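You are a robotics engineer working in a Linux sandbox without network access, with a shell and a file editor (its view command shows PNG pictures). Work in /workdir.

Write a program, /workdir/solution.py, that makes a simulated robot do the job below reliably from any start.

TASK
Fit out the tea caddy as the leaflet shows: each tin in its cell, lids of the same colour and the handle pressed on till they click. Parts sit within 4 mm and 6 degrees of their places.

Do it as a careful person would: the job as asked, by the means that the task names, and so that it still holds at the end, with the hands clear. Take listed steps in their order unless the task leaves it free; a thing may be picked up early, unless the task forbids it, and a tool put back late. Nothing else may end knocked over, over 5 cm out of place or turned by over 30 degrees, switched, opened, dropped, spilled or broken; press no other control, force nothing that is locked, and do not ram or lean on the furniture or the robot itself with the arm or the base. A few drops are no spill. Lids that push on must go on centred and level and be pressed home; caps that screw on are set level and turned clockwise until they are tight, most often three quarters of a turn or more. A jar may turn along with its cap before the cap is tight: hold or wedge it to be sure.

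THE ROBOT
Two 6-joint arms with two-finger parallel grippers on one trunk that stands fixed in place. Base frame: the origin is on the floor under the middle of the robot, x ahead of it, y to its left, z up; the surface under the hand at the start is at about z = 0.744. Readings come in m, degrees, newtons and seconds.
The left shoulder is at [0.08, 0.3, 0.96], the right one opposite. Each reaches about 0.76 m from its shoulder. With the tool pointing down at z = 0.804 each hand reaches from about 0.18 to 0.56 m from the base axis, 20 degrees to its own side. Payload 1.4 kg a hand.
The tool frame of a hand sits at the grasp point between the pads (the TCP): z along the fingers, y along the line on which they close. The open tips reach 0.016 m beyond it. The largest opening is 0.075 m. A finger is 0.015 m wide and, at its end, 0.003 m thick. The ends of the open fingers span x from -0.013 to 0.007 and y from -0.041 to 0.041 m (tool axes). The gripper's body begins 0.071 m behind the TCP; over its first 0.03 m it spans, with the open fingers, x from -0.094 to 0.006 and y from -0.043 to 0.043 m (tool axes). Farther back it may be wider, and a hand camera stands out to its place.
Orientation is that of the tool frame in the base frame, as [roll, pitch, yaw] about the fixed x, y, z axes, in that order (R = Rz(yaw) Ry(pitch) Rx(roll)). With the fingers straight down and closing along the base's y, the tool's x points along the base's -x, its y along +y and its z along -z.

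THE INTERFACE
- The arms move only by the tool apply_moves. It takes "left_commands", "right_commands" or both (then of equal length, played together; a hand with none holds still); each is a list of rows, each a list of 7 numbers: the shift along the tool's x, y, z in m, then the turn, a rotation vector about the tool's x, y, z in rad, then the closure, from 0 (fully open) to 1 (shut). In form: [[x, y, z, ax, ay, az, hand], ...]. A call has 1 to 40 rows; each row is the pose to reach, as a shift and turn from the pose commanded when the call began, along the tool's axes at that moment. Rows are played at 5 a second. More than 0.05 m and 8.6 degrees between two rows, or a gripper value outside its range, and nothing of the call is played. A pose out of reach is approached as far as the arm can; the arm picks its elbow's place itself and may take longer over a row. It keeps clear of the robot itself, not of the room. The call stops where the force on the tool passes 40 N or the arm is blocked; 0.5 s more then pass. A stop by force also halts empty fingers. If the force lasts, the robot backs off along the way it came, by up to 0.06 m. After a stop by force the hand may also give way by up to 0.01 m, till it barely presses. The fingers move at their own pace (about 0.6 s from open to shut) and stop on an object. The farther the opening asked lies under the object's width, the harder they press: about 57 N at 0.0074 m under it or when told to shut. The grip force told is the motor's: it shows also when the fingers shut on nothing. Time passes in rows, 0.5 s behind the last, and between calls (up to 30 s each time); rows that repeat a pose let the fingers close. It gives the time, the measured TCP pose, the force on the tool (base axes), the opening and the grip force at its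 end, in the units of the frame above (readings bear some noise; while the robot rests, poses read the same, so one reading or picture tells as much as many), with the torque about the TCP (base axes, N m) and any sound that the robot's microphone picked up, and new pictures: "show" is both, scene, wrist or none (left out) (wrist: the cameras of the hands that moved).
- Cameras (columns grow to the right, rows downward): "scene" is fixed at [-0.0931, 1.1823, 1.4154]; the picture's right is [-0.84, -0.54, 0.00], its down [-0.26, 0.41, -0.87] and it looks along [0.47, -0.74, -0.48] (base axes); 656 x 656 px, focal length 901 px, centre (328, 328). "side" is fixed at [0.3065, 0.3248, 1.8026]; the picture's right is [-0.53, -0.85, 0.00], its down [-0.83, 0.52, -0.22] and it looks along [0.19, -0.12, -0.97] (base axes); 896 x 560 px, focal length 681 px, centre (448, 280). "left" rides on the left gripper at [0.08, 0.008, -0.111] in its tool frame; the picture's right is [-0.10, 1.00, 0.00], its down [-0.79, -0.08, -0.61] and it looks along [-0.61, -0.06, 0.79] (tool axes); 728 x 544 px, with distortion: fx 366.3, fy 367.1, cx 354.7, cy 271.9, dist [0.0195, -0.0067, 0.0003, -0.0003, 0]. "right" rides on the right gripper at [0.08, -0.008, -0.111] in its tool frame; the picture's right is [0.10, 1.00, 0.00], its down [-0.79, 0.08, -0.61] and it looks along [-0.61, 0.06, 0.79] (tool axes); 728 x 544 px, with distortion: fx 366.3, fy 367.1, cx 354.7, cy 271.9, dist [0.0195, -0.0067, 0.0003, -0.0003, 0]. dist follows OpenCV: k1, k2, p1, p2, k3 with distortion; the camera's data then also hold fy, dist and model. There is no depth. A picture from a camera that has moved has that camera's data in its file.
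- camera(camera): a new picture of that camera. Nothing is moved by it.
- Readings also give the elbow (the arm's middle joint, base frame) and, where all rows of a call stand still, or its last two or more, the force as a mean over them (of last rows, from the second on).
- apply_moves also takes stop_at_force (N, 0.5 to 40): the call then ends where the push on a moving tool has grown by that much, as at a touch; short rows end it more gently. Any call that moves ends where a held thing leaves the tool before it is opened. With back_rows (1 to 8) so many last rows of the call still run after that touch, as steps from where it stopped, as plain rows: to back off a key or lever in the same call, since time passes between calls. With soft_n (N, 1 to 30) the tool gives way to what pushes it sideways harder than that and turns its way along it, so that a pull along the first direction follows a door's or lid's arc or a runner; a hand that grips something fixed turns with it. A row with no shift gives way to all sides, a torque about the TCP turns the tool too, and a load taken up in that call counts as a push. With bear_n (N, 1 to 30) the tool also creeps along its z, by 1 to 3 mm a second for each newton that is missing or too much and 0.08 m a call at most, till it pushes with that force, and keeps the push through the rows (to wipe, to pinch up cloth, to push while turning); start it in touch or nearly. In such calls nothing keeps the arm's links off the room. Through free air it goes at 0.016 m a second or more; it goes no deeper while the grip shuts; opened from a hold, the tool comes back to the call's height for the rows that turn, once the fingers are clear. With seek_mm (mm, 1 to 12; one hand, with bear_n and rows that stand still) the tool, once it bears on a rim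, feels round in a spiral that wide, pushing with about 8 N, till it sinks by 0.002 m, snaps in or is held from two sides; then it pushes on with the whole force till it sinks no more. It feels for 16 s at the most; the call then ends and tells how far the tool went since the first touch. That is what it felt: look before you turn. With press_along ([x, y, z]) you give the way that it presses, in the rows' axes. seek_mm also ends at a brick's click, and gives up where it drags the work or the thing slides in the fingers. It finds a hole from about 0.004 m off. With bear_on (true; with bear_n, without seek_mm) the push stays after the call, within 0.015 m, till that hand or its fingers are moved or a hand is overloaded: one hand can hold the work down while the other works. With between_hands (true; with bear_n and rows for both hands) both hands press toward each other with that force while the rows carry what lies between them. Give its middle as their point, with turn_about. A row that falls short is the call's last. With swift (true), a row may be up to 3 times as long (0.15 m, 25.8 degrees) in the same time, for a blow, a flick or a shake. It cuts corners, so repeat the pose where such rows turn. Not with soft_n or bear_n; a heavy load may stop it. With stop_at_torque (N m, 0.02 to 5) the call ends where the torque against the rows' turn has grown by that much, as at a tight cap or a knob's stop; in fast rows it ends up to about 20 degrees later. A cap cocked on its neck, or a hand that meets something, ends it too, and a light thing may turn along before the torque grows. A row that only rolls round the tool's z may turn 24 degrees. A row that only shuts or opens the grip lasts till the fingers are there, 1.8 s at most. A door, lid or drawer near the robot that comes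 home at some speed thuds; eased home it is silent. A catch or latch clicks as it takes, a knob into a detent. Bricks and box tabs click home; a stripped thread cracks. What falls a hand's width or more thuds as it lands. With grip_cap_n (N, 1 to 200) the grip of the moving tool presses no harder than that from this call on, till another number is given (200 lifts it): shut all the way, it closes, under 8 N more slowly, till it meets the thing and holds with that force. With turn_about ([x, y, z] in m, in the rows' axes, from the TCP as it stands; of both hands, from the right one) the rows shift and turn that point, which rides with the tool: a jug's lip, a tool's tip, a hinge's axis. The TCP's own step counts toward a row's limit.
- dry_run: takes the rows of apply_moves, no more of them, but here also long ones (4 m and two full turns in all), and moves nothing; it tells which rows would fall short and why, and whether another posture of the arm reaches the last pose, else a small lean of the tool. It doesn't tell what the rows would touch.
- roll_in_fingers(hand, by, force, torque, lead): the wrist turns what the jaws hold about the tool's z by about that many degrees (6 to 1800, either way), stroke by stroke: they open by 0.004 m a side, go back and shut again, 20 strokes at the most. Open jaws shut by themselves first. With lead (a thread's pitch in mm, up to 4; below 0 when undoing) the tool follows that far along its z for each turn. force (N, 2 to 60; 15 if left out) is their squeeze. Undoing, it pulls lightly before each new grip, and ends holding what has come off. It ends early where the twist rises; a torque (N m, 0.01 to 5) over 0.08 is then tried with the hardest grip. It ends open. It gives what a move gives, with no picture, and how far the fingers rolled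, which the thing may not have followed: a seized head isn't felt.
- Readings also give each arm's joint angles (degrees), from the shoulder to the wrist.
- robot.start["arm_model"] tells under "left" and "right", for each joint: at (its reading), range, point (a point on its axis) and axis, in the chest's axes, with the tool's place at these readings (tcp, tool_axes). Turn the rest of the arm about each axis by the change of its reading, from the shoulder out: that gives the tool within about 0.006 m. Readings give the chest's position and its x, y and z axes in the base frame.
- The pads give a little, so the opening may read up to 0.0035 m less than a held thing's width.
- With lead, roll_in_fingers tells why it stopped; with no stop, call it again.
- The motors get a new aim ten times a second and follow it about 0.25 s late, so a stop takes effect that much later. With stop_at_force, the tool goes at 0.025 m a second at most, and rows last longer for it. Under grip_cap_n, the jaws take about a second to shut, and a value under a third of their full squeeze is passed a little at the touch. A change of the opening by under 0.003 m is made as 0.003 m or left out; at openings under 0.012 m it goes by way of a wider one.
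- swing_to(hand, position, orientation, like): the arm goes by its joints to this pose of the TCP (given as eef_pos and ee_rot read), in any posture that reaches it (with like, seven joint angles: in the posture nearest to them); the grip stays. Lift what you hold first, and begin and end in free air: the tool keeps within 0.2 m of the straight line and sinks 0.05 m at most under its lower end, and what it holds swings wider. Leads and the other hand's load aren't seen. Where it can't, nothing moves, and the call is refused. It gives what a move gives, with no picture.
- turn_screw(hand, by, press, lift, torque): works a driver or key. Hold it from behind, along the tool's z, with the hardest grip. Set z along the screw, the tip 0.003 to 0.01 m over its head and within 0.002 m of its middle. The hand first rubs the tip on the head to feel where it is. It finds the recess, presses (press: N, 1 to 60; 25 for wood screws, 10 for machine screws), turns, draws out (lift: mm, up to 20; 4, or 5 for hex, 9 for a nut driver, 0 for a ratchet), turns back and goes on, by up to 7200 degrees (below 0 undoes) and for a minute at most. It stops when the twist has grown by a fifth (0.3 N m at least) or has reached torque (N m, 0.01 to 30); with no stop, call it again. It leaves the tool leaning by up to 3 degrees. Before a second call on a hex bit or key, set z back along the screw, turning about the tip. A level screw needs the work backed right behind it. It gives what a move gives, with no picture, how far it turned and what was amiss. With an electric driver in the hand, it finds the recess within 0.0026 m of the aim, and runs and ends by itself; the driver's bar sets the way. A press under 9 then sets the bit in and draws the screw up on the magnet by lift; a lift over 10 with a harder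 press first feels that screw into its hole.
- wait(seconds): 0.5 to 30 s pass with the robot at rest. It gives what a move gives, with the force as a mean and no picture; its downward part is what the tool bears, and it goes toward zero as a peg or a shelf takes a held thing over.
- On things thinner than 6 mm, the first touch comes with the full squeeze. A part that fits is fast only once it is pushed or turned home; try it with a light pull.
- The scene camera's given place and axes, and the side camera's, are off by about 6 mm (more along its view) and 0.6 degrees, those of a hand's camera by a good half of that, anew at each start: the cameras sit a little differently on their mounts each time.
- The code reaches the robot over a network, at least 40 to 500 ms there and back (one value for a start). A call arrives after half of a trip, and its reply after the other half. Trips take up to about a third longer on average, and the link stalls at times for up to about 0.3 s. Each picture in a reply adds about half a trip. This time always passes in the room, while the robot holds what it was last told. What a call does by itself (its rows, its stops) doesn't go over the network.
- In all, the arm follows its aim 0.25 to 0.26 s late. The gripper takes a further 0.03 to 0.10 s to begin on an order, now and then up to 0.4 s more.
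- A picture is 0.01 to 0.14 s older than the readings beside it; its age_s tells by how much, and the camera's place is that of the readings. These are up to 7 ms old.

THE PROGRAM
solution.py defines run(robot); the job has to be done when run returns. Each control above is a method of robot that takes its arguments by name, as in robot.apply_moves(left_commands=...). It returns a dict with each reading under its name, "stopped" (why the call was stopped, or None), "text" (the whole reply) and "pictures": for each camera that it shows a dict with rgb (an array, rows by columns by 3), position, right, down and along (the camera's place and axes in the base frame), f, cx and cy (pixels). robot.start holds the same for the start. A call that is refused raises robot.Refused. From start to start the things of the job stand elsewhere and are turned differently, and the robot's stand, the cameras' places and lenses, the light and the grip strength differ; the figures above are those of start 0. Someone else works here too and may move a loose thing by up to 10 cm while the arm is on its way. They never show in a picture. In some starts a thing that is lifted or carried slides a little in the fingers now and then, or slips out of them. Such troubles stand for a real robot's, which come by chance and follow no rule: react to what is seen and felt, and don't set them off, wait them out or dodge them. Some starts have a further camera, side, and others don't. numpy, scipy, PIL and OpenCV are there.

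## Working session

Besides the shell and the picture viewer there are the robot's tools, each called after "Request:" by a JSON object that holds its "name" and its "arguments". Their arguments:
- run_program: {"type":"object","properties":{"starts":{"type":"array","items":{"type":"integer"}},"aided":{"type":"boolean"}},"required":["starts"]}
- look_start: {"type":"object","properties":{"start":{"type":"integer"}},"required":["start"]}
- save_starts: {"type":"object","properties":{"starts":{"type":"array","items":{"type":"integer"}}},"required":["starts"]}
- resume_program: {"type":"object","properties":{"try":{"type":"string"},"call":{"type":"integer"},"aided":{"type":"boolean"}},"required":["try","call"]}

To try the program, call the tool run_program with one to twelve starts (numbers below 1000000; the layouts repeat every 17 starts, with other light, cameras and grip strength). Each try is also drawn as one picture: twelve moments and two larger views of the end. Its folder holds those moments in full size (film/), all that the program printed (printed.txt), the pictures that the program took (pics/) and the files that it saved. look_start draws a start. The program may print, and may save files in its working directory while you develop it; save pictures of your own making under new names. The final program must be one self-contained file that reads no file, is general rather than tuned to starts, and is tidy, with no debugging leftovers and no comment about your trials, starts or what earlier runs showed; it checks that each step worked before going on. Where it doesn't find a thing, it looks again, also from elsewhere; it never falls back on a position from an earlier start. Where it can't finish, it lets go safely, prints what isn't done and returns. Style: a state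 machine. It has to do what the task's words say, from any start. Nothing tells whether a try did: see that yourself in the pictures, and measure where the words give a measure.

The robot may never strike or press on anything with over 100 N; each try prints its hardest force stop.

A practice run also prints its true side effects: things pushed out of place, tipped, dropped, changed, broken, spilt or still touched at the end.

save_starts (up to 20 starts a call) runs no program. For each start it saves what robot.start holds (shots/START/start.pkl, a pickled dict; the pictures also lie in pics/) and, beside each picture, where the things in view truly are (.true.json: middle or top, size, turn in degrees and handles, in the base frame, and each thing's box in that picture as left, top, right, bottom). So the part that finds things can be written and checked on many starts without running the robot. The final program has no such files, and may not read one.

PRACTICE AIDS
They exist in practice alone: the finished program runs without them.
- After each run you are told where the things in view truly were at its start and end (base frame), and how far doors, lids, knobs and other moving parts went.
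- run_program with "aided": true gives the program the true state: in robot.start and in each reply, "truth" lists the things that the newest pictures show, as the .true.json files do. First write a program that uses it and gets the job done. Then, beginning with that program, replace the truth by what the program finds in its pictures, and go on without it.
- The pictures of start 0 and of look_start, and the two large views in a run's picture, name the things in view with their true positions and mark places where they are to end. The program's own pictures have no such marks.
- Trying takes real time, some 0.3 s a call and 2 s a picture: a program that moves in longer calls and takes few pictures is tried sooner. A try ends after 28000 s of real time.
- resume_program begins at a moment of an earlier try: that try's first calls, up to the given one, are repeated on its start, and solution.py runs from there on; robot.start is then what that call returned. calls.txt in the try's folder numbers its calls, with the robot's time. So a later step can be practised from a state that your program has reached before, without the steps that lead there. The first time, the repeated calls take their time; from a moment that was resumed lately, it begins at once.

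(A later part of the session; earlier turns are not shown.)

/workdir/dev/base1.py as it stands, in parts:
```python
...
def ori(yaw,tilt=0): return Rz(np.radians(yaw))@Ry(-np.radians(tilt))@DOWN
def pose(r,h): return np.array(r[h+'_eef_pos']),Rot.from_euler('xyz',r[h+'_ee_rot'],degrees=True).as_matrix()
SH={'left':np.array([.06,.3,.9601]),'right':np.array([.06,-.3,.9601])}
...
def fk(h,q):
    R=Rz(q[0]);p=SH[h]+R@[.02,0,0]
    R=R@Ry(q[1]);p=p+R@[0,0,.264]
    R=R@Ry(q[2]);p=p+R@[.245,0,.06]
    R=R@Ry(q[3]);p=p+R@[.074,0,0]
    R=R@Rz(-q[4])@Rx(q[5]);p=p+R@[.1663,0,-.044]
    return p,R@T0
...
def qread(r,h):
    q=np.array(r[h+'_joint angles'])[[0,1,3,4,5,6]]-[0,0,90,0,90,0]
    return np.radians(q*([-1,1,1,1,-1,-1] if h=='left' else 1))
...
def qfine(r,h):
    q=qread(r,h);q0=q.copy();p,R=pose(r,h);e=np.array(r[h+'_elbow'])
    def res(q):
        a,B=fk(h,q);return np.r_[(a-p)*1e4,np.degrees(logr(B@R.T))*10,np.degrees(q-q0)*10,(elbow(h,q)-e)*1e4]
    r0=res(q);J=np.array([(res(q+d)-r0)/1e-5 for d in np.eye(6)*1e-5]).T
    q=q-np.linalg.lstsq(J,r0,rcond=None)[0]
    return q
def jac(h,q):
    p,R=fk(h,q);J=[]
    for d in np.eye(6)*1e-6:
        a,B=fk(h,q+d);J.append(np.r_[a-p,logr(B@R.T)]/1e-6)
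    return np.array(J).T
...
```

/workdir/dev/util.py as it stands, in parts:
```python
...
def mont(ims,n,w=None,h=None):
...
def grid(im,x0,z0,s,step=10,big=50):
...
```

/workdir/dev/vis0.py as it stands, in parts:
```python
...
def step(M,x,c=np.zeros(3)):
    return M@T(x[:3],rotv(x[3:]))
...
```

```bash
cd /workdir && cat > /tmp/k.py <<'E'
import sys; sys.path.insert(0,'/workdir/dev')
from util import *
from vis0 import *
L=pickle.load(open(f'runs/007_start2/log.pkl','rb'))
h='right'
for tag,qc,r in L:
    q=qfine(r,h); J=jac(h,q); w=np.r_[r.get(h+'_mean force',r[h+'_contact_force']),r[h+'_torque']]
    ex=r['text'].split('chest axes')[1].split('\n',1)[1:]
    print(tag,r['time_s'],np.round(fk(h,qc[h])[0]*1e3,1),np.round(pose(r,h)[0]*1e3,1),np.round(np.degrees(q-qc[h]),1),np.round(w[[0,2,4]],1),*[e[:300] for e in ex if tag!='stop'])
ims=[p['rgb'][:,:,::-1] for _,_,r in L for c,p in (r['pictures'] or {}).items() if c in('scene','right')]
L=pickle.load(open(f'runs/007_start4/log.pkl','rb'))
for i,(tag,qc,r) in enumerate(L):
    h='right' if i<8 else 'left'
    print(tag,np.round(fk(h,qc[h])[0]*1e3,1),np.round(pose(r,h)[0]*1e3,1),r[h+'_contact_force'])
    if tag in('hook','pull'): ims+=[r['pictures'][c]['rgb'][:,:,::-1] for c in (h,)+(('scene',) if tag=='pull' else ())]
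cv2.imwrite('v/a.png',mont(ims,4,480,400))
E
python3 /tmp/k.py
```

```text
 4.6 [ 470. -250.  827.] [ 460.6 -255.3  829.6] [-0.2 -1.3  1.4  1.1  0.6 -0.9] [-8.   0.9  0.1]
d0 8.4 [ 470. -250.  827.] [ 467.4 -250.4  825.1] [-0.   0.   0.4  0.  -0.1 -0.1] [1.  0.2 0. ]
press 11.1 [ 470. -250.  777.] [ 478.4 -249.5  789.8] [-0.1 -0.9 -1.8  1.5 -0.1 -0.1] [1.  3.3 0.1]
press 13.2 [ 470. -250.  767.] [ 478.3 -249.8  779.9] [-0.2 -1.1 -1.6  1.4 -0.1 -0.1] [0.8 3.5 0.1]
press 15.2 [ 470. -250.  757.] [ 479.4 -249.1  769.6] [-0.1 -0.9 -1.7  1.3 -0.2 -0.1] [0.7 3.4 0.1]
press 17.0 [ 470. -250.  747.] [ 480.  -249.2  764.4] [-0.2 -1.6 -1.9  2.1 -0.2 -0.1] [0.2 6.8 0.2]
press 18.9 [ 470. -250.  737.] [ 479.7 -250.1  763.6] [-0.2 -2.8 -2.2  3.7 -0.1 -0.1] [-3.2 11.7  0.1]
press 20.7 [ 470. -250.  727.] [ 480.  -249.7  763. ] [-0.2 -4.3 -2.2  5.1 -0.1 -0.1] [-4.5 16.3  0.2]
press 22.7 [ 470. -250.  717.] [ 480.  -249.8  762. ] [-0.2 -5.6 -2.2  6.5 -0.1 -0.1] [-7.5 22.   0.3]
press 24.7 [ 470. -250.  727.] [ 479.9 -249.3  762.8] [-0.1 -4.3 -2.1  5.  -0.2 -0.1] [-5.3 18.9  0.1]
press 26.8 [ 470. -250.  737.] [ 479.9 -249.7  763.2] [-0.2 -2.9 -2.1  3.5 -0.1 -0.1] [-3.9 14.8  0. ]
press 28.8 [ 470. -250.  747.] [ 480.1 -249.9  764.2] [-0.2 -1.5 -1.9  2.1 -0.1 -0.1] [-0.3  9.3 -0. ]
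press 30.8 [ 470. -250.  757.] [ 480.2 -250.   764.9] [-0.2 -0.3 -1.5  0.4 -0.  -0.1] [-0.3  5.4 -0. ]
press 32.8 [ 470. -250.  767.] [ 480.3 -249.9  765.5] [-0.2  1.  -1.2 -1.2 -0.1 -0.1] [ 1.9  0.5 -0. ]
press 34.8 [ 470. -250.  777.] [ 474.8 -250.1  765.9] [-0.1  2.2 -0.9 -1.4 -0.1 -0.1] [ 2.3 -3.3 -0.1]
 36.9 [ 470. -250.  817.] [ 464.6 -251.2  800.4] [-0.2  2.3  0.3 -0.6 -0.2 -0.1] [-0.9 -4.4 -0.1]
d1 40.7 [ 470. -250.  817.] [ 470.2 -250.5  815.8] [ 0.   0.4 -0.4  0.3  0.2 -0.1] [-1.3 -0.7 -0. ]
stop 45.9 [ 470. -250.  717.] [ 478.9 -249.6  765.1] [-0.1 -6.1 -2.2  7.2 -0.  -0.1] [-0.1  1.   0. ]
still 47.6 [ 478.9 -249.6  765.1] [ 478.9 -249.6  765.1] [-0.  -0.8  1.7 -2.   0.  -0. ] [-0.2  2.5 -0. ]
 49.8 [ 478.9 -249.6  805.1] [ 469.5 -250.9  786.8] [ 0.   0.9  3.2 -3.2  0.1 -0. ] [-1.4 -5.5 -0. ]
d2 53.6 [ 478.9 -249.6  805.1] [ 477.3 -249.4  802.5] [ 0.  -0.7  2.  -2.2 -0.1 -0.1] [ 0.2 -1.  -0. ]
 55.9 [ 478.9 -249.6  762.5] [ 483.9 -248.7  777.6] [ 0.1 -2.6  0.8 -0.5  0.1 -0.1] [0.6 3.1 0.1]
bear 58.2 [ 478.9 -249.6  762.5] [ 483.3 -248.5  763. ] [ 0.1  0.1 -0.2 -0.7  0.  -0. ] [-6.3  8.5  0. ]
still 60.1 [ 483.3 -248.5  763. ] [ 483.3 -248.5  763. ] [ 0.  -0.6  1.3 -1.5  0.  -0.1] [-11.7  14.5   0. ]
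 62.3 [ 483.3 -248.5  803. ] [ 482.2 -248.4  765.9] [ 0.   3.7  3.3 -7.6  0.  -0.1] [-3.  -2.6 -0.1]
d3 66.1 [ 483.3 -248.5  803. ] [ 484.  -247.1  771.9] [ 0.2  3.1  2.8 -6.7  0.1 -0. ] [-0.5  0.2  0. ]
 68.3 [ 483.3 -248.5  731.9] [ 490.8 -246.8  763.4] [ 0.2 -4.4 -0.4  2.6  0.2 -0. ] [-6.5 12.7  0.1]
seek 85.5 [ 483.3 -248.5  731.9] [ 491.  -247.7  763.8] [ 0.  -4.5 -0.1  2.3  0.  -0. ] [-2.4 11.8  0.1]
still 87.2 [ 491.  -247.7  763.8] [ 491.  -247.7  763.8] [ 0.  -1.7  3.4 -4.1  0.   0. ] [-7.6 11.4  0.2]
 89.4 [ 491.  -247.7  803.8] [ 485.3 -248.6  766.4] [ 0.   2.5  5.5 -8.9  0.1  0. ] [-0.5 -3.6 -0.1]
d4 93.2 [ 491.  -247.7  803.8] [ 488.9 -251.   777.7] [-0.4  1.5  4.3 -7.  -0.1 -0.5] [1.6 0.2 0. ]
 99.6 [ 520. -250.  867.] [ 514.7 -250.5  853.4] [ 0.1  1.6  0.6 -0.5  0.4 -0.6] [ 5.3 -6.   0.1]
d5 103.4 [ 520. -250.  867.] [ 514.4 -250.5  865.6] [ 0.   0.3  1.5 -2.4  0.1 -0. ] [-0.9 -2.5 -0.1]
cam 105.5 [ 520. -250.  847.] [ 517.5 -250.3  848.7] [-0.1 -0.4  0.7 -0.5 -0.1  0. ] [-4.5  5.3  0.1]
cam 107.7 [ 520. -250.  837.] [ 518.4 -249.9  839. ] [ 0.1 -0.5  0.5 -0.2  0.1  0. ] [-3.9  5.6  0.1]
cam 109.7 [ 520. -250.  827.] [ 518.8 -250.4  830. ] [-0.  -0.7  0.5  0.1  0.   0. ] [-3.7  5.5  0.1]
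cam 111.7 [ 520. -250.  817.] [ 518.7 -249.8  819.4] [-0.  -0.6  0.5 -0.  -0.1  0. ] [-3.3  5.8  0.1]
cam 113.5 [ 520. -250.  807.] [ 519.3 -249.3  810.4] [ 0.2 -1.2  0.4  1.   0.2 -0. ] [-3.2  5.2  0.1]
cam 114.9 [ 520. -250.  797.] [ 520.4 -250.   807.6] [ 0.  -3.   0.7  2.5  0.1 -0. ] [-3.2  7.1  0.2]
cam 117.0 [ 520. -250.  787.] [ 523.1 -250.3  798.7] [ 0.1 -3.9  0.3  4.3  0.2 -0. ] [-3.1  5.9  0.2]
 118.4 [ 520. -250.  787.] [ 523.1 -250.3  798.7] [ 0.1 -3.9  0.3  4.3  0.2 -0. ] [-2.9  6.   0.1]
 121.6 [ 520. -250.  867.] [ 528.3 -249.9  875.9] [ 0.1 -0.6 -1.6  1.2  0.2 -0. ] [ 4.5 -5.5 -0.1]
 [ 579.2 -102.1  840. ] [ 571.3 -105.   844.7] [-6.8, -4.3, 1.5]
 [614.  -98.5 825. ] [612.6 -92.2 835.5] [-13.2, -4.0, 0.4]
d0 [614.  -98.5 825. ] [612.2 -98.5 819.1] [-0.9, -0.1, -1.0]
 [614.  -98.5 819.1] [612.2 -98.5 819.1] [-1.4, 0.2, -1.4]
hook [614.  -98.5 780. ] [618.4 -95.4 805.3] [-0.1, 0.6, 3.4]
pull [ 509.5 -109.5  780. ] [ 506.3 -112.8  772.5] [7.6, 1.7, -2.8]
 [ 489.7 -111.5  890. ] [ 487.  -114.5  879. ] [0.8, -1.5, -4.7]
 [ 300. -300. 1000.] [ 303.6 -299.3  998.7] [0.5, 1.4, -3.7]
 [498. 125. 860.] [488.3 129.5 860.7] [-7.6, 4.5, 0.1]
d0 [498. 125. 860.] [497.1 124.  857.9] [2.2, -0.3, 0.1]
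 [498.  125.  857.9] [497.1 124.  857.9] [1.8, -0.8, -0.3]
hook [478.3 121.5 775. ] [483.7 119.6 789.7] [1.5, 1.0, 4.3]
pull [350.3  99.  775. ] [361.4  97.8 777.8] [6.3, -2.7, -1.6]
 [370.  102.4 890. ] [366.  105.  879.2] [-0.7, -0.6, -4.5]
```

View /workdir/v/a.png

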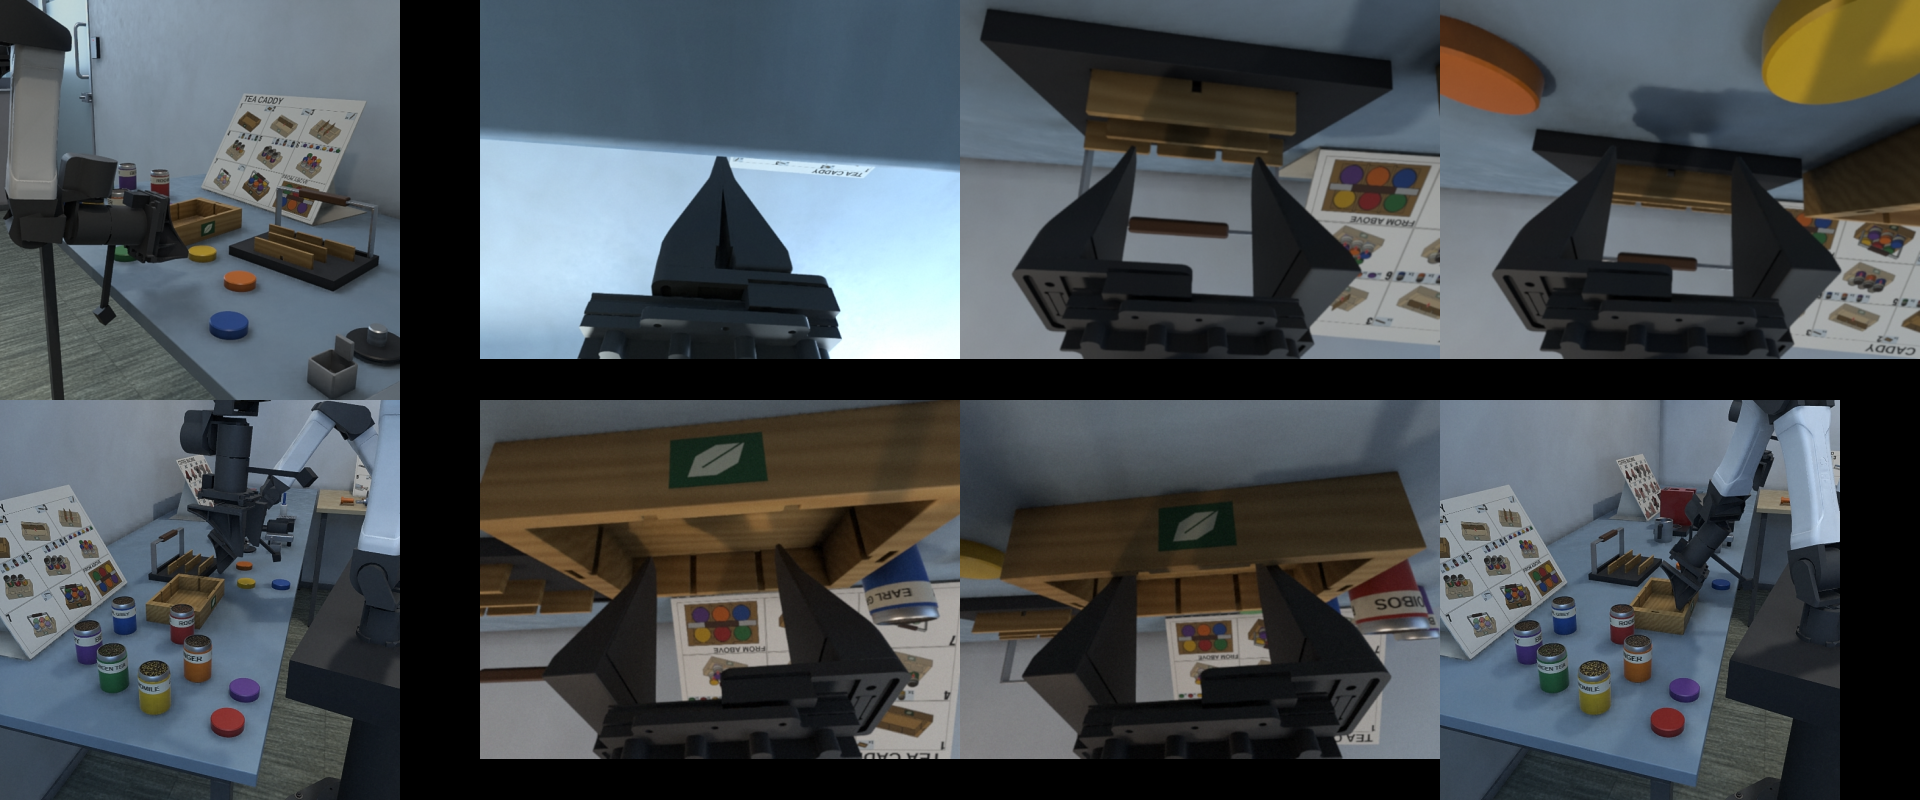

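```bash
cd /workdir && cat > /tmp/v2.py <<'E'
import sys; sys.path.insert(0,'/workdir/dev')
from util import *
from vis0 import *
L=pickle.load(open(f'runs/005_start9/log.pkl','rb'))
ims=[]
def crop(k,cam,x,y,w,h,z,g=.6,L=L):
    im=L[k][2]['pictures'][cam]['rgb'][y:y+h,x:x+w,::-1]
    im=cv2.resize((255*(im/255)**g).astype(np.uint8),None,fx=z,fy=z,interpolation=cv2.INTER_CUBIC)
    return im
a=grid(crop(27,'right',30,200,620,344,3),30-.5,200-.5,3,step=50,big=50)
b=mont([crop(14,'left',40,40,160,200,3,.8),crop(14,'left',260,0,160,200,3,.8),crop(11,'left',230,0,160,200,3,.8),crop(24,'right',265,30,160,200,3,.8)],4)
cv2.imwrite('v/a.png',np.vstack([a,b[:,:1860]]))
E
python3 /tmp/v2.py
```

```text
(no output)
```

View /workdir/v/a.png

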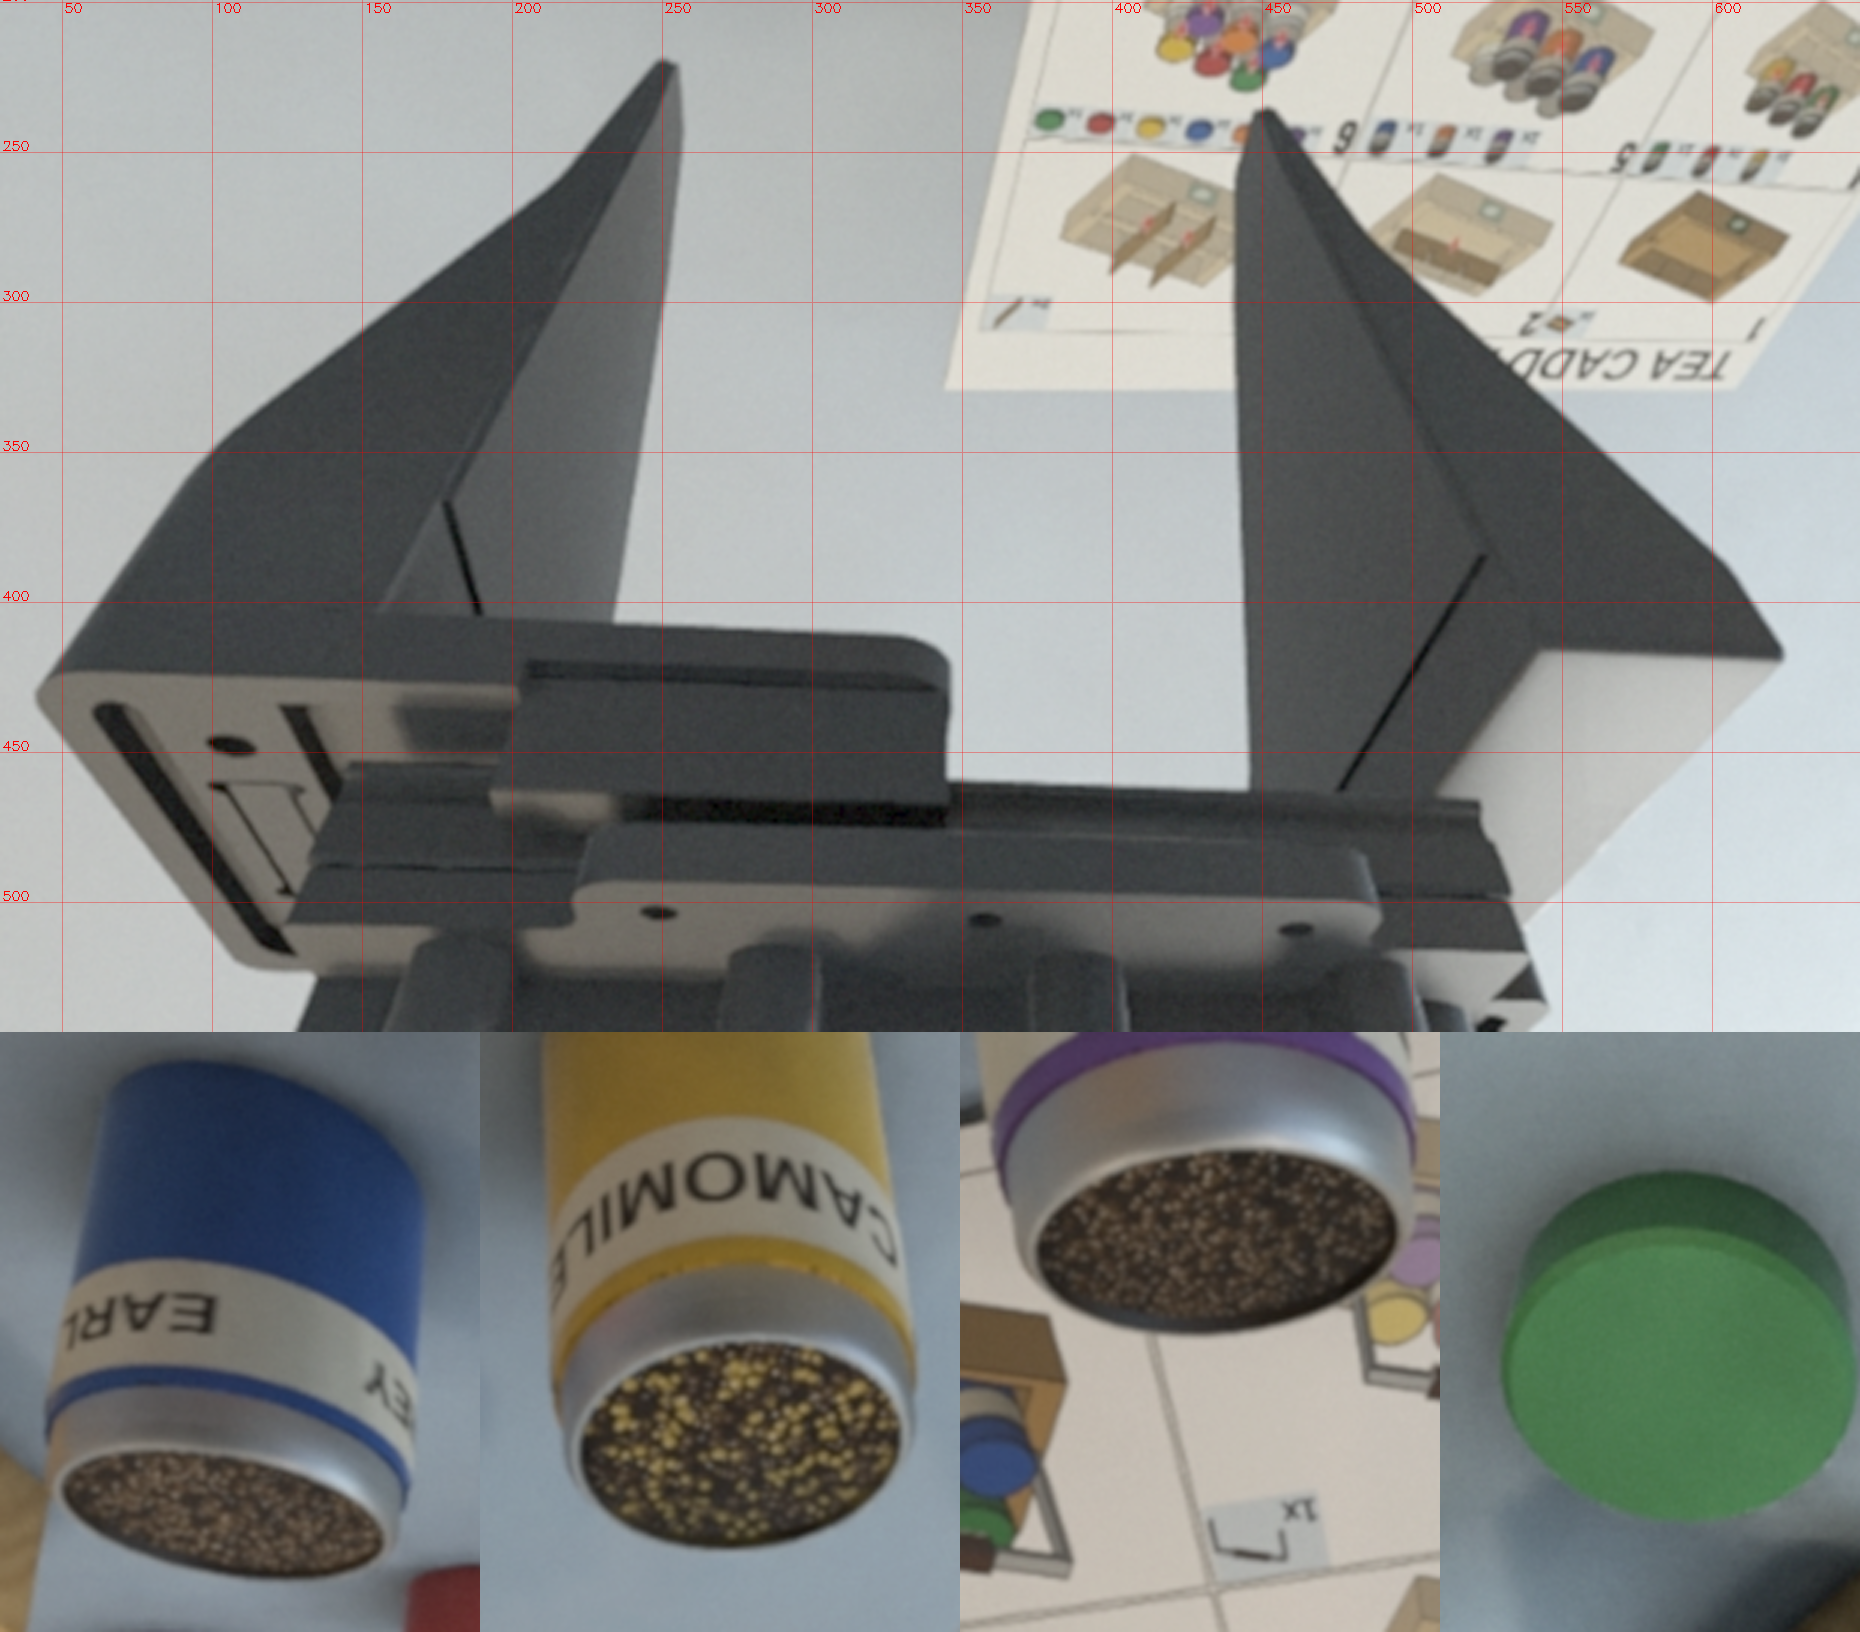

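```bash
mkdir -p /workdir/src && cd /workdir && cat > src/a_geometry.py <<'E'
"""Fit out a tea caddy: dividers, six tins, their lids and the handle.

The hand cameras find the things and, by fitting their edges, calibrate the arms as the work goes
on. A planner picks hands and grips on a height map of the table, and a state machine carries out
and checks each step. Lengths are in millimetres, angles in radians, poses are 4 x 4 matrices.
"""
from dataclasses import dataclass
from functools import cached_property
from itertools import product

import cv2
import numpy as np
from numpy.linalg import inv, norm, solve
from scipy.optimize import linear_sum_assignment
from scipy.spatial import ConvexHull
from scipy.spatial.transform import Rotation

DEG = np.pi / 180
SIDES = (-1, 1)
HANDS = ("left", "right")
OTHER = {"left": "right", "right": "left"}
RANDOM = np.random.default_rng(0)


# ---------------------------------------------------------------- geometry

def shift(x=0.0, y=0.0, z=0.0):
    offset = np.stack(np.broadcast_arrays(x, y, z), -1)
    pose = np.tile(np.eye(4), offset.shape[:-1] + (1, 1))
    pose[..., :3, 3] = offset
    return pose


def turn(axis, angle):
    i, j = {"x": (1, 2), "y": (2, 0), "z": (0, 1)}[axis]
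    pose = np.tile(np.eye(4), np.shape(angle) + (1, 1))
    pose[..., i, i] = pose[..., j, j] = np.cos(angle)
    pose[..., j, i] = np.sin(angle)
    pose[..., i, j] = -np.sin(angle)
    return pose


def to_pose(vector):
    """The pose for a shift followed by a rotation vector."""
    vector = np.array(vector, float)
    pose = shift(*vector[..., :3].T)
    pose[..., :3, :3] = Rotation.from_rotvec(vector[..., 3:]).as_matrix()
    return pose


def to_vector(pose):
    return np.concatenate([pose[..., :3, 3], Rotation.from_matrix(pose[..., :3, :3]).as_rotvec()], -1)


def rotate(pose, vectors):
    return vectors @ np.swapaxes(pose[..., :3, :3], -1, -2)


def carry(pose, points):
    return rotate(pose, np.asarray(points, float)) + pose[..., None, :3, 3]


def adjoint(pose):
    """Takes a small motion from a pose's own axes to those of its parent."""
    matrix = np.zeros((6, 6))
    matrix[:3, :3] = matrix[3:, 3:] = pose[:3, :3]
    matrix[:3, 3:] = np.cross(pose[:3, 3], pose[:3, :3].T).T
    return matrix


def unit(vectors):
    return vectors / (norm(vectors, axis=-1, keepdims=True) + 1e-12)


def heading(pose):
    return np.arctan2(pose[1, 0], pose[0, 0])


def lean(pose):
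    return np.arccos(np.clip(pose[..., 2, 2], -1, 1))


def upright(pose):
    return shift(*pose[:3, 3]) @ turn("z", heading(pose))


def grid(*axes):
    return np.stack(np.meshgrid(*axes, indexing="ij"), -1).reshape(-1, len(axes)).astype(float)


# ---------------------------------------------------------------- the arms' kinematics

SHOULDER = {"left": np.array([60.0, 300.0, 960.0]), "right": np.array([60.0, -300.0, 960.0])}
UPPER_ARM, FOREARM, FOREARM_BEND = 264.0, np.hypot(245, 60), np.arctan2(245, 60)
JOINTS = (((0, 0, 0), "z", 1), ((20, 0, 0), "y", 1), ((0, 0, UPPER_ARM), "y", 1),
          ((245, 0, 60), "y", 1), ((74, 0, 0), "z", -1), ((0, 0, 0), "x", 1))
FLANGE = shift(166.3, 0, -44) @ turn("y", 90 * DEG)
LOWEST = np.array([-120, -80, -72, -85, -85, -114]) * DEG
HIGHEST = np.array([120, 112, 80, 85, 85, 114]) * DEG


def links(hand, joints):
    """The poses of the six joints and of the tool."""
    pose, poses = shift(*SHOULDER[hand]), []
    for k, (offset, axis, sign) in enumerate(JOINTS):
        pose = pose @ shift(*offset) @ turn(axis, sign * joints[..., k])
        poses.append(pose)
    return poses + [pose @ FLANGE]


def forward(hand, joints):
    return links(hand, joints)[-1]


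def jacobian(hand, joints):
    """The tool's motion, in its own axes, for each joint's turn."""
    *poses, tool = links(hand, joints)
    return np.array([sign * adjoint(inv(tool) @ pose)[:, 3 + "xyz".index(axis)]
                     for pose, (_, axis, sign) in zip(poses, JOINTS)]).T


def bend(out, up):
    """Shoulder and elbow angles that put the wrist so far out and up from the shoulder."""
    cosine = (out ** 2 + up ** 2 - UPPER_ARM ** 2 - FOREARM ** 2) / (2 * UPPER_ARM * FOREARM)
    elbow = np.arccos(np.clip(cosine, -1, 1))
    inner = np.arctan2(FOREARM * np.sin(elbow), UPPER_ARM + FOREARM * np.cos(elbow))
    return np.arctan2(out, up) - inner, elbow - FOREARM_BEND


def inverse(hand, tool):
    wrist = shift(*-SHOULDER[hand]) @ tool @ inv(FLANGE)
    swing = np.arctan2(wrist[..., 1, 3], wrist[..., 0, 3])
    wrist = turn("z", -swing) @ wrist
    yaw = -np.arcsin(np.clip(wrist[..., 1, 0], -1, 1))
    pitch = np.arctan2(-wrist[..., 2, 0], wrist[..., 0, 0])
    rest = turn("z", yaw) @ turn("y", -pitch) @ wrist
    roll = np.arctan2(rest[..., 2, 1], rest[..., 1, 1])
    shoulder, elbow = bend(wrist[..., 0, 3] - 20 - 74 * np.cos(pitch), wrist[..., 2, 3] + 74 * np.sin(pitch))
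    return np.stack([swing, shoulder, elbow, pitch - shoulder - elbow, yaw, roll], -1)


def leeway(joints):
    """How far the joints are from their nearest limit."""
    return np.minimum(joints - LOWEST, HIGHEST - joints).min(-1)


def raised(joints, height):
    """The posture with the hand lifted, and drawn in as far as the reach demands."""
    upper, fore = joints[1], joints[1] + joints[2] + FOREARM_BEND
    out = UPPER_ARM * np.sin(upper) + FOREARM * np.sin(fore)
    up = UPPER_ARM * np.cos(upper) + FOREARM * np.cos(fore)
    reach = max(np.hypot(out, up), 505)
    up = min(up + height, 480)
    shoulder, elbow = bend(min(out, np.sqrt(reach ** 2 - up ** 2)), up)
    lifted = np.r_[joints[0], shoulder, elbow, joints[1:4].sum() - shoulder - elbow, joints[4:]]
    return np.clip(lifted, np.minimum(LOWEST, joints), np.maximum(HIGHEST, joints))


def read_tool(reply, hand):
    tool = shift(*np.array(reply[hand + "_eef_pos"]) * 1000)
    tool[:3, :3] = Rotation.from_euler("xyz", reply[hand + "_ee_rot"], degrees=True).as_matrix()
    return tool


def read_joints(reply, hand):
    """Joint angles that agree best with the rounded readings of both joints and tool."""
    joints = (np.array(reply[hand + "_joint angles"])[[0, 1, 3, 4, 5, 6]] - [0, 0, 90, 0, 90, 0]) * DEG
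    if hand == "left":
        joints *= [-1, 1, 1, 1, -1, -1]
    scale = np.repeat([1, 1 / DEG], 3)
    error = to_vector(inv(forward(hand, joints)) @ read_tool(reply, hand)) * scale
    slopes = jacobian(hand, joints) * scale[:, None] * DEG
    return joints + solve(slopes.T @ slopes + np.eye(6), slopes.T @ error) * DEG
E
cat > dev/lib.py <<'E'
import glob,sys,pickle,time
sys.path.insert(0,'/workdir/dev')
import util
from util import things,mont
for _f in sorted(glob.glob('/workdir/src/[a-y]_*.py')): exec(compile(open(_f).read(),_f,'exec'))
np.set_printoptions(precision=2,suppress=True,linewidth=200)
E
cat > /tmp/t.py <<'E'
import sys; sys.path.insert(0,'/workdir/dev')
from lib import *
for st in (0,9,11,14):
  L=pickle.load(open(f'runs/005_start{st}/log.pkl','rb'))
  for tag,qc,r in L[:3]:
    for h in HANDS:
        q=read_joints(r,h);M=forward(h,q);d=r['pictures'][h]
        C=shift(*np.array(d['position'])*1e3);C[:3,:3]=np.array([d['right'],d['down'],d['along']]).T
        print(h,np.abs(inverse(h,M)-q).max().round(6),to_vector(inv(M)@read_tool(r,h))*[1,1,1,57,57,57],to_vector(inv(M)@C)*[1,1,1,57.3,57.3,57.3],r['chest position'],d['rgb'].shape,d['f'])
print({k:v for k,v in d.items() if k!='rgb'})
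E
python3 /tmp/t.py
```

```text
left 0.0 [ 0.   -0.01  0.01  0.01 -0.02 -0.04] [  80.91    7.45 -109.87  -28.42  -31.29   91.86] [-0.0001, 0.0, 0.9601] (544, 728, 3) 366.3
right 0.0 [-0.01 -0.01 -0.    0.01  0.03 -0.01] [  81.6    -7.28 -110.51  -30.53  -27.61   81.16] [-0.0001, 0.0, 0.9601] (544, 728, 3) 366.3
left 0.0 [ 0.01  0.01  0.01 -0.   -0.03  0.  ] [  80.72    7.39 -109.77  -28.44  -31.32   91.89] [-0.0001, 0.0, 0.9601] (544, 728, 3) 366.3
right 0.0 [-0.01 -0.   -0.    0.02 -0.    0.02] [  81.28   -7.03 -110.36  -30.61  -27.64   81.17] [-0.0001, 0.0, 0.9601] (544, 728, 3) 366.3
left 0.0 [-0.    0.01  0.    0.   -0.01  0.02] [  80.72    7.24 -109.82  -28.45  -31.32   91.89] [-0.0001, 0.0, 0.9601] (544, 728, 3) 366.3
right 0.0 [ 0.    0.   -0.01 -0.02 -0.01  0.02] [  81.37   -7.15 -110.31  -30.62  -27.75   81.2 ] [-0.0001, 0.0, 0.9601] (544, 728, 3) 366.3
left 0.0 [-0.    0.    0.   -0.03  0.03  0.04] [  81.02    7.3  -109.62  -28.42  -31.31   91.85] [-0.0001, 0.0, 0.9601] (544, 728, 3) 366.3
right 0.0 [-0.   -0.01  0.01  0.02 -0.01 -0.01] [  81.47   -6.9  -110.39  -30.55  -27.64   81.14] [-0.0001, 0.0, 0.9601] (544, 728, 3) 366.3
left 0.0 [ 0.01 -0.   -0.   -0.03 -0.03  0.  ] [  80.86    7.4  -109.67  -28.41  -31.32   91.86] [-0.0001, 0.0, 0.9601] (544, 728, 3) 366.3
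right 0.0 [ 0.01  0.    0.    0.01 -0.01  0.03] [  81.15   -7.14 -110.23  -30.58  -27.68   81.2 ] [-0.0001, 0.0, 0.9601] (544, 728, 3) 366.3
left 0.0 [ 0.01 -0.01  0.01 -0.03 -0.03  0.  ] [  80.88    7.28 -109.38  -28.43  -31.35   91.81] [-0.0001, 0.0, 0.9601] (544, 728, 3) 366.3
right 0.0 [ 0.01  0.    0.   -0.04 -0.01  0.  ] [  81.29   -7.08 -110.11  -30.55  -27.7    81.18] [-0.0001, 0.0, 0.9601] (544, 728, 3) 366.3
left 0.0 [-0.01  0.    0.   -0.01 -0.01  0.  ] [  80.84    7.51 -109.8   -28.45  -31.47   91.62] [0.0001, -0.0001, 0.96] (544, 728, 3) 366.3
right 0.0 [ 0.01 -0.01 -0.01  0.01 -0.   -0.01] [  81.28   -6.92 -110.27  -30.58  -27.83   80.96] [0.0001, -0.0001, 0.96] (544, 728, 3) 366.3
left 0.0 [-0.    0.01 -0.01 -0.01 -0.03  0.01] [  80.67    7.18 -109.64  -28.44  -31.51   91.62] [0.0001, -0.0001, 0.96] (544, 728, 3) 366.3
right 0.0 [ 0.01 -0.01  0.   -0.04 -0.03 -0.01] [  81.3    -6.72 -110.39  -30.6   -27.82   80.96] [0.0001, -0.0001, 0.96] (544, 728, 3) 366.3
left 0.0 [ 0.01  0.01 -0.    0.03 -0.03  0.01] [  80.57    7.17 -109.83  -28.46  -31.38   91.58] [0.0001, -0.0001, 0.96] (544, 728, 3) 366.3
right 0.0 [-0.   -0.   -0.01 -0.01  0.   -0.01] [  81.53   -7.05 -110.39  -30.58  -27.72   80.96] [0.0001, -0.0001, 0.96] (544, 728, 3) 366.3
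left 0.0 [-0.01  0.    0.02 -0.03 -0.02  0.  ] [  80.7     7.22 -109.82  -28.42  -31.34   91.73] [-0.0002, -0.0, 0.9599] (544, 728, 3) 366.3
right 0.0 [ 0.02 -0.02  0.01 -0.   -0.05 -0.02] [  81.32   -6.95 -110.38  -30.63  -27.69   81.06] [-0.0002, -0.0, 0.9599] (544, 728, 3) 366.3
left 0.0 [-0.    0.01  0.01  0.01 -0.01  0.03] [  80.78    7.11 -109.88  -28.48  -31.29   91.78] [-0.0002, -0.0, 0.9599] (544, 728, 3) 366.3
right 0.0 [ 0.01  0.   -0.    0.01 -0.   -0.01] [  81.3    -7.   -110.46  -30.59  -27.64   81.09] [-0.0002, -0.0, 0.9599] (544, 728, 3) 366.3
left 0.0 [ 0.01 -0.   -0.    0.01 -0.02 -0.01] [  80.68    6.99 -109.69  -28.44  -31.36   91.7 ] [-0.0002, -0.0, 0.9599] (544, 728, 3) 366.3
right 0.0 [ 0.01 -0.01 -0.    0.03  0.02  0.01] [  81.25   -7.14 -110.24  -30.62  -27.63   81.06] [-0.0002, -0.0, 0.9599] (544, 728, 3) 366.3
{'position': array([ 0.27, -0.33,  1.08]), 'right': array([-0.67,  0.73,  0.14]), 'down': array([0.53, 0.33, 0.78]), 'along': array([ 0.52,  0.6 , -0.61]), 'f': 366.3, 'cx': 354.7, 'cy': 271.9, 'fy': 367.1, 'dist': array([ 0.02, -0.01,  0.  , -0.  ,  0.  ]), 'model': 'radial', 'age_s': 0.047}
```

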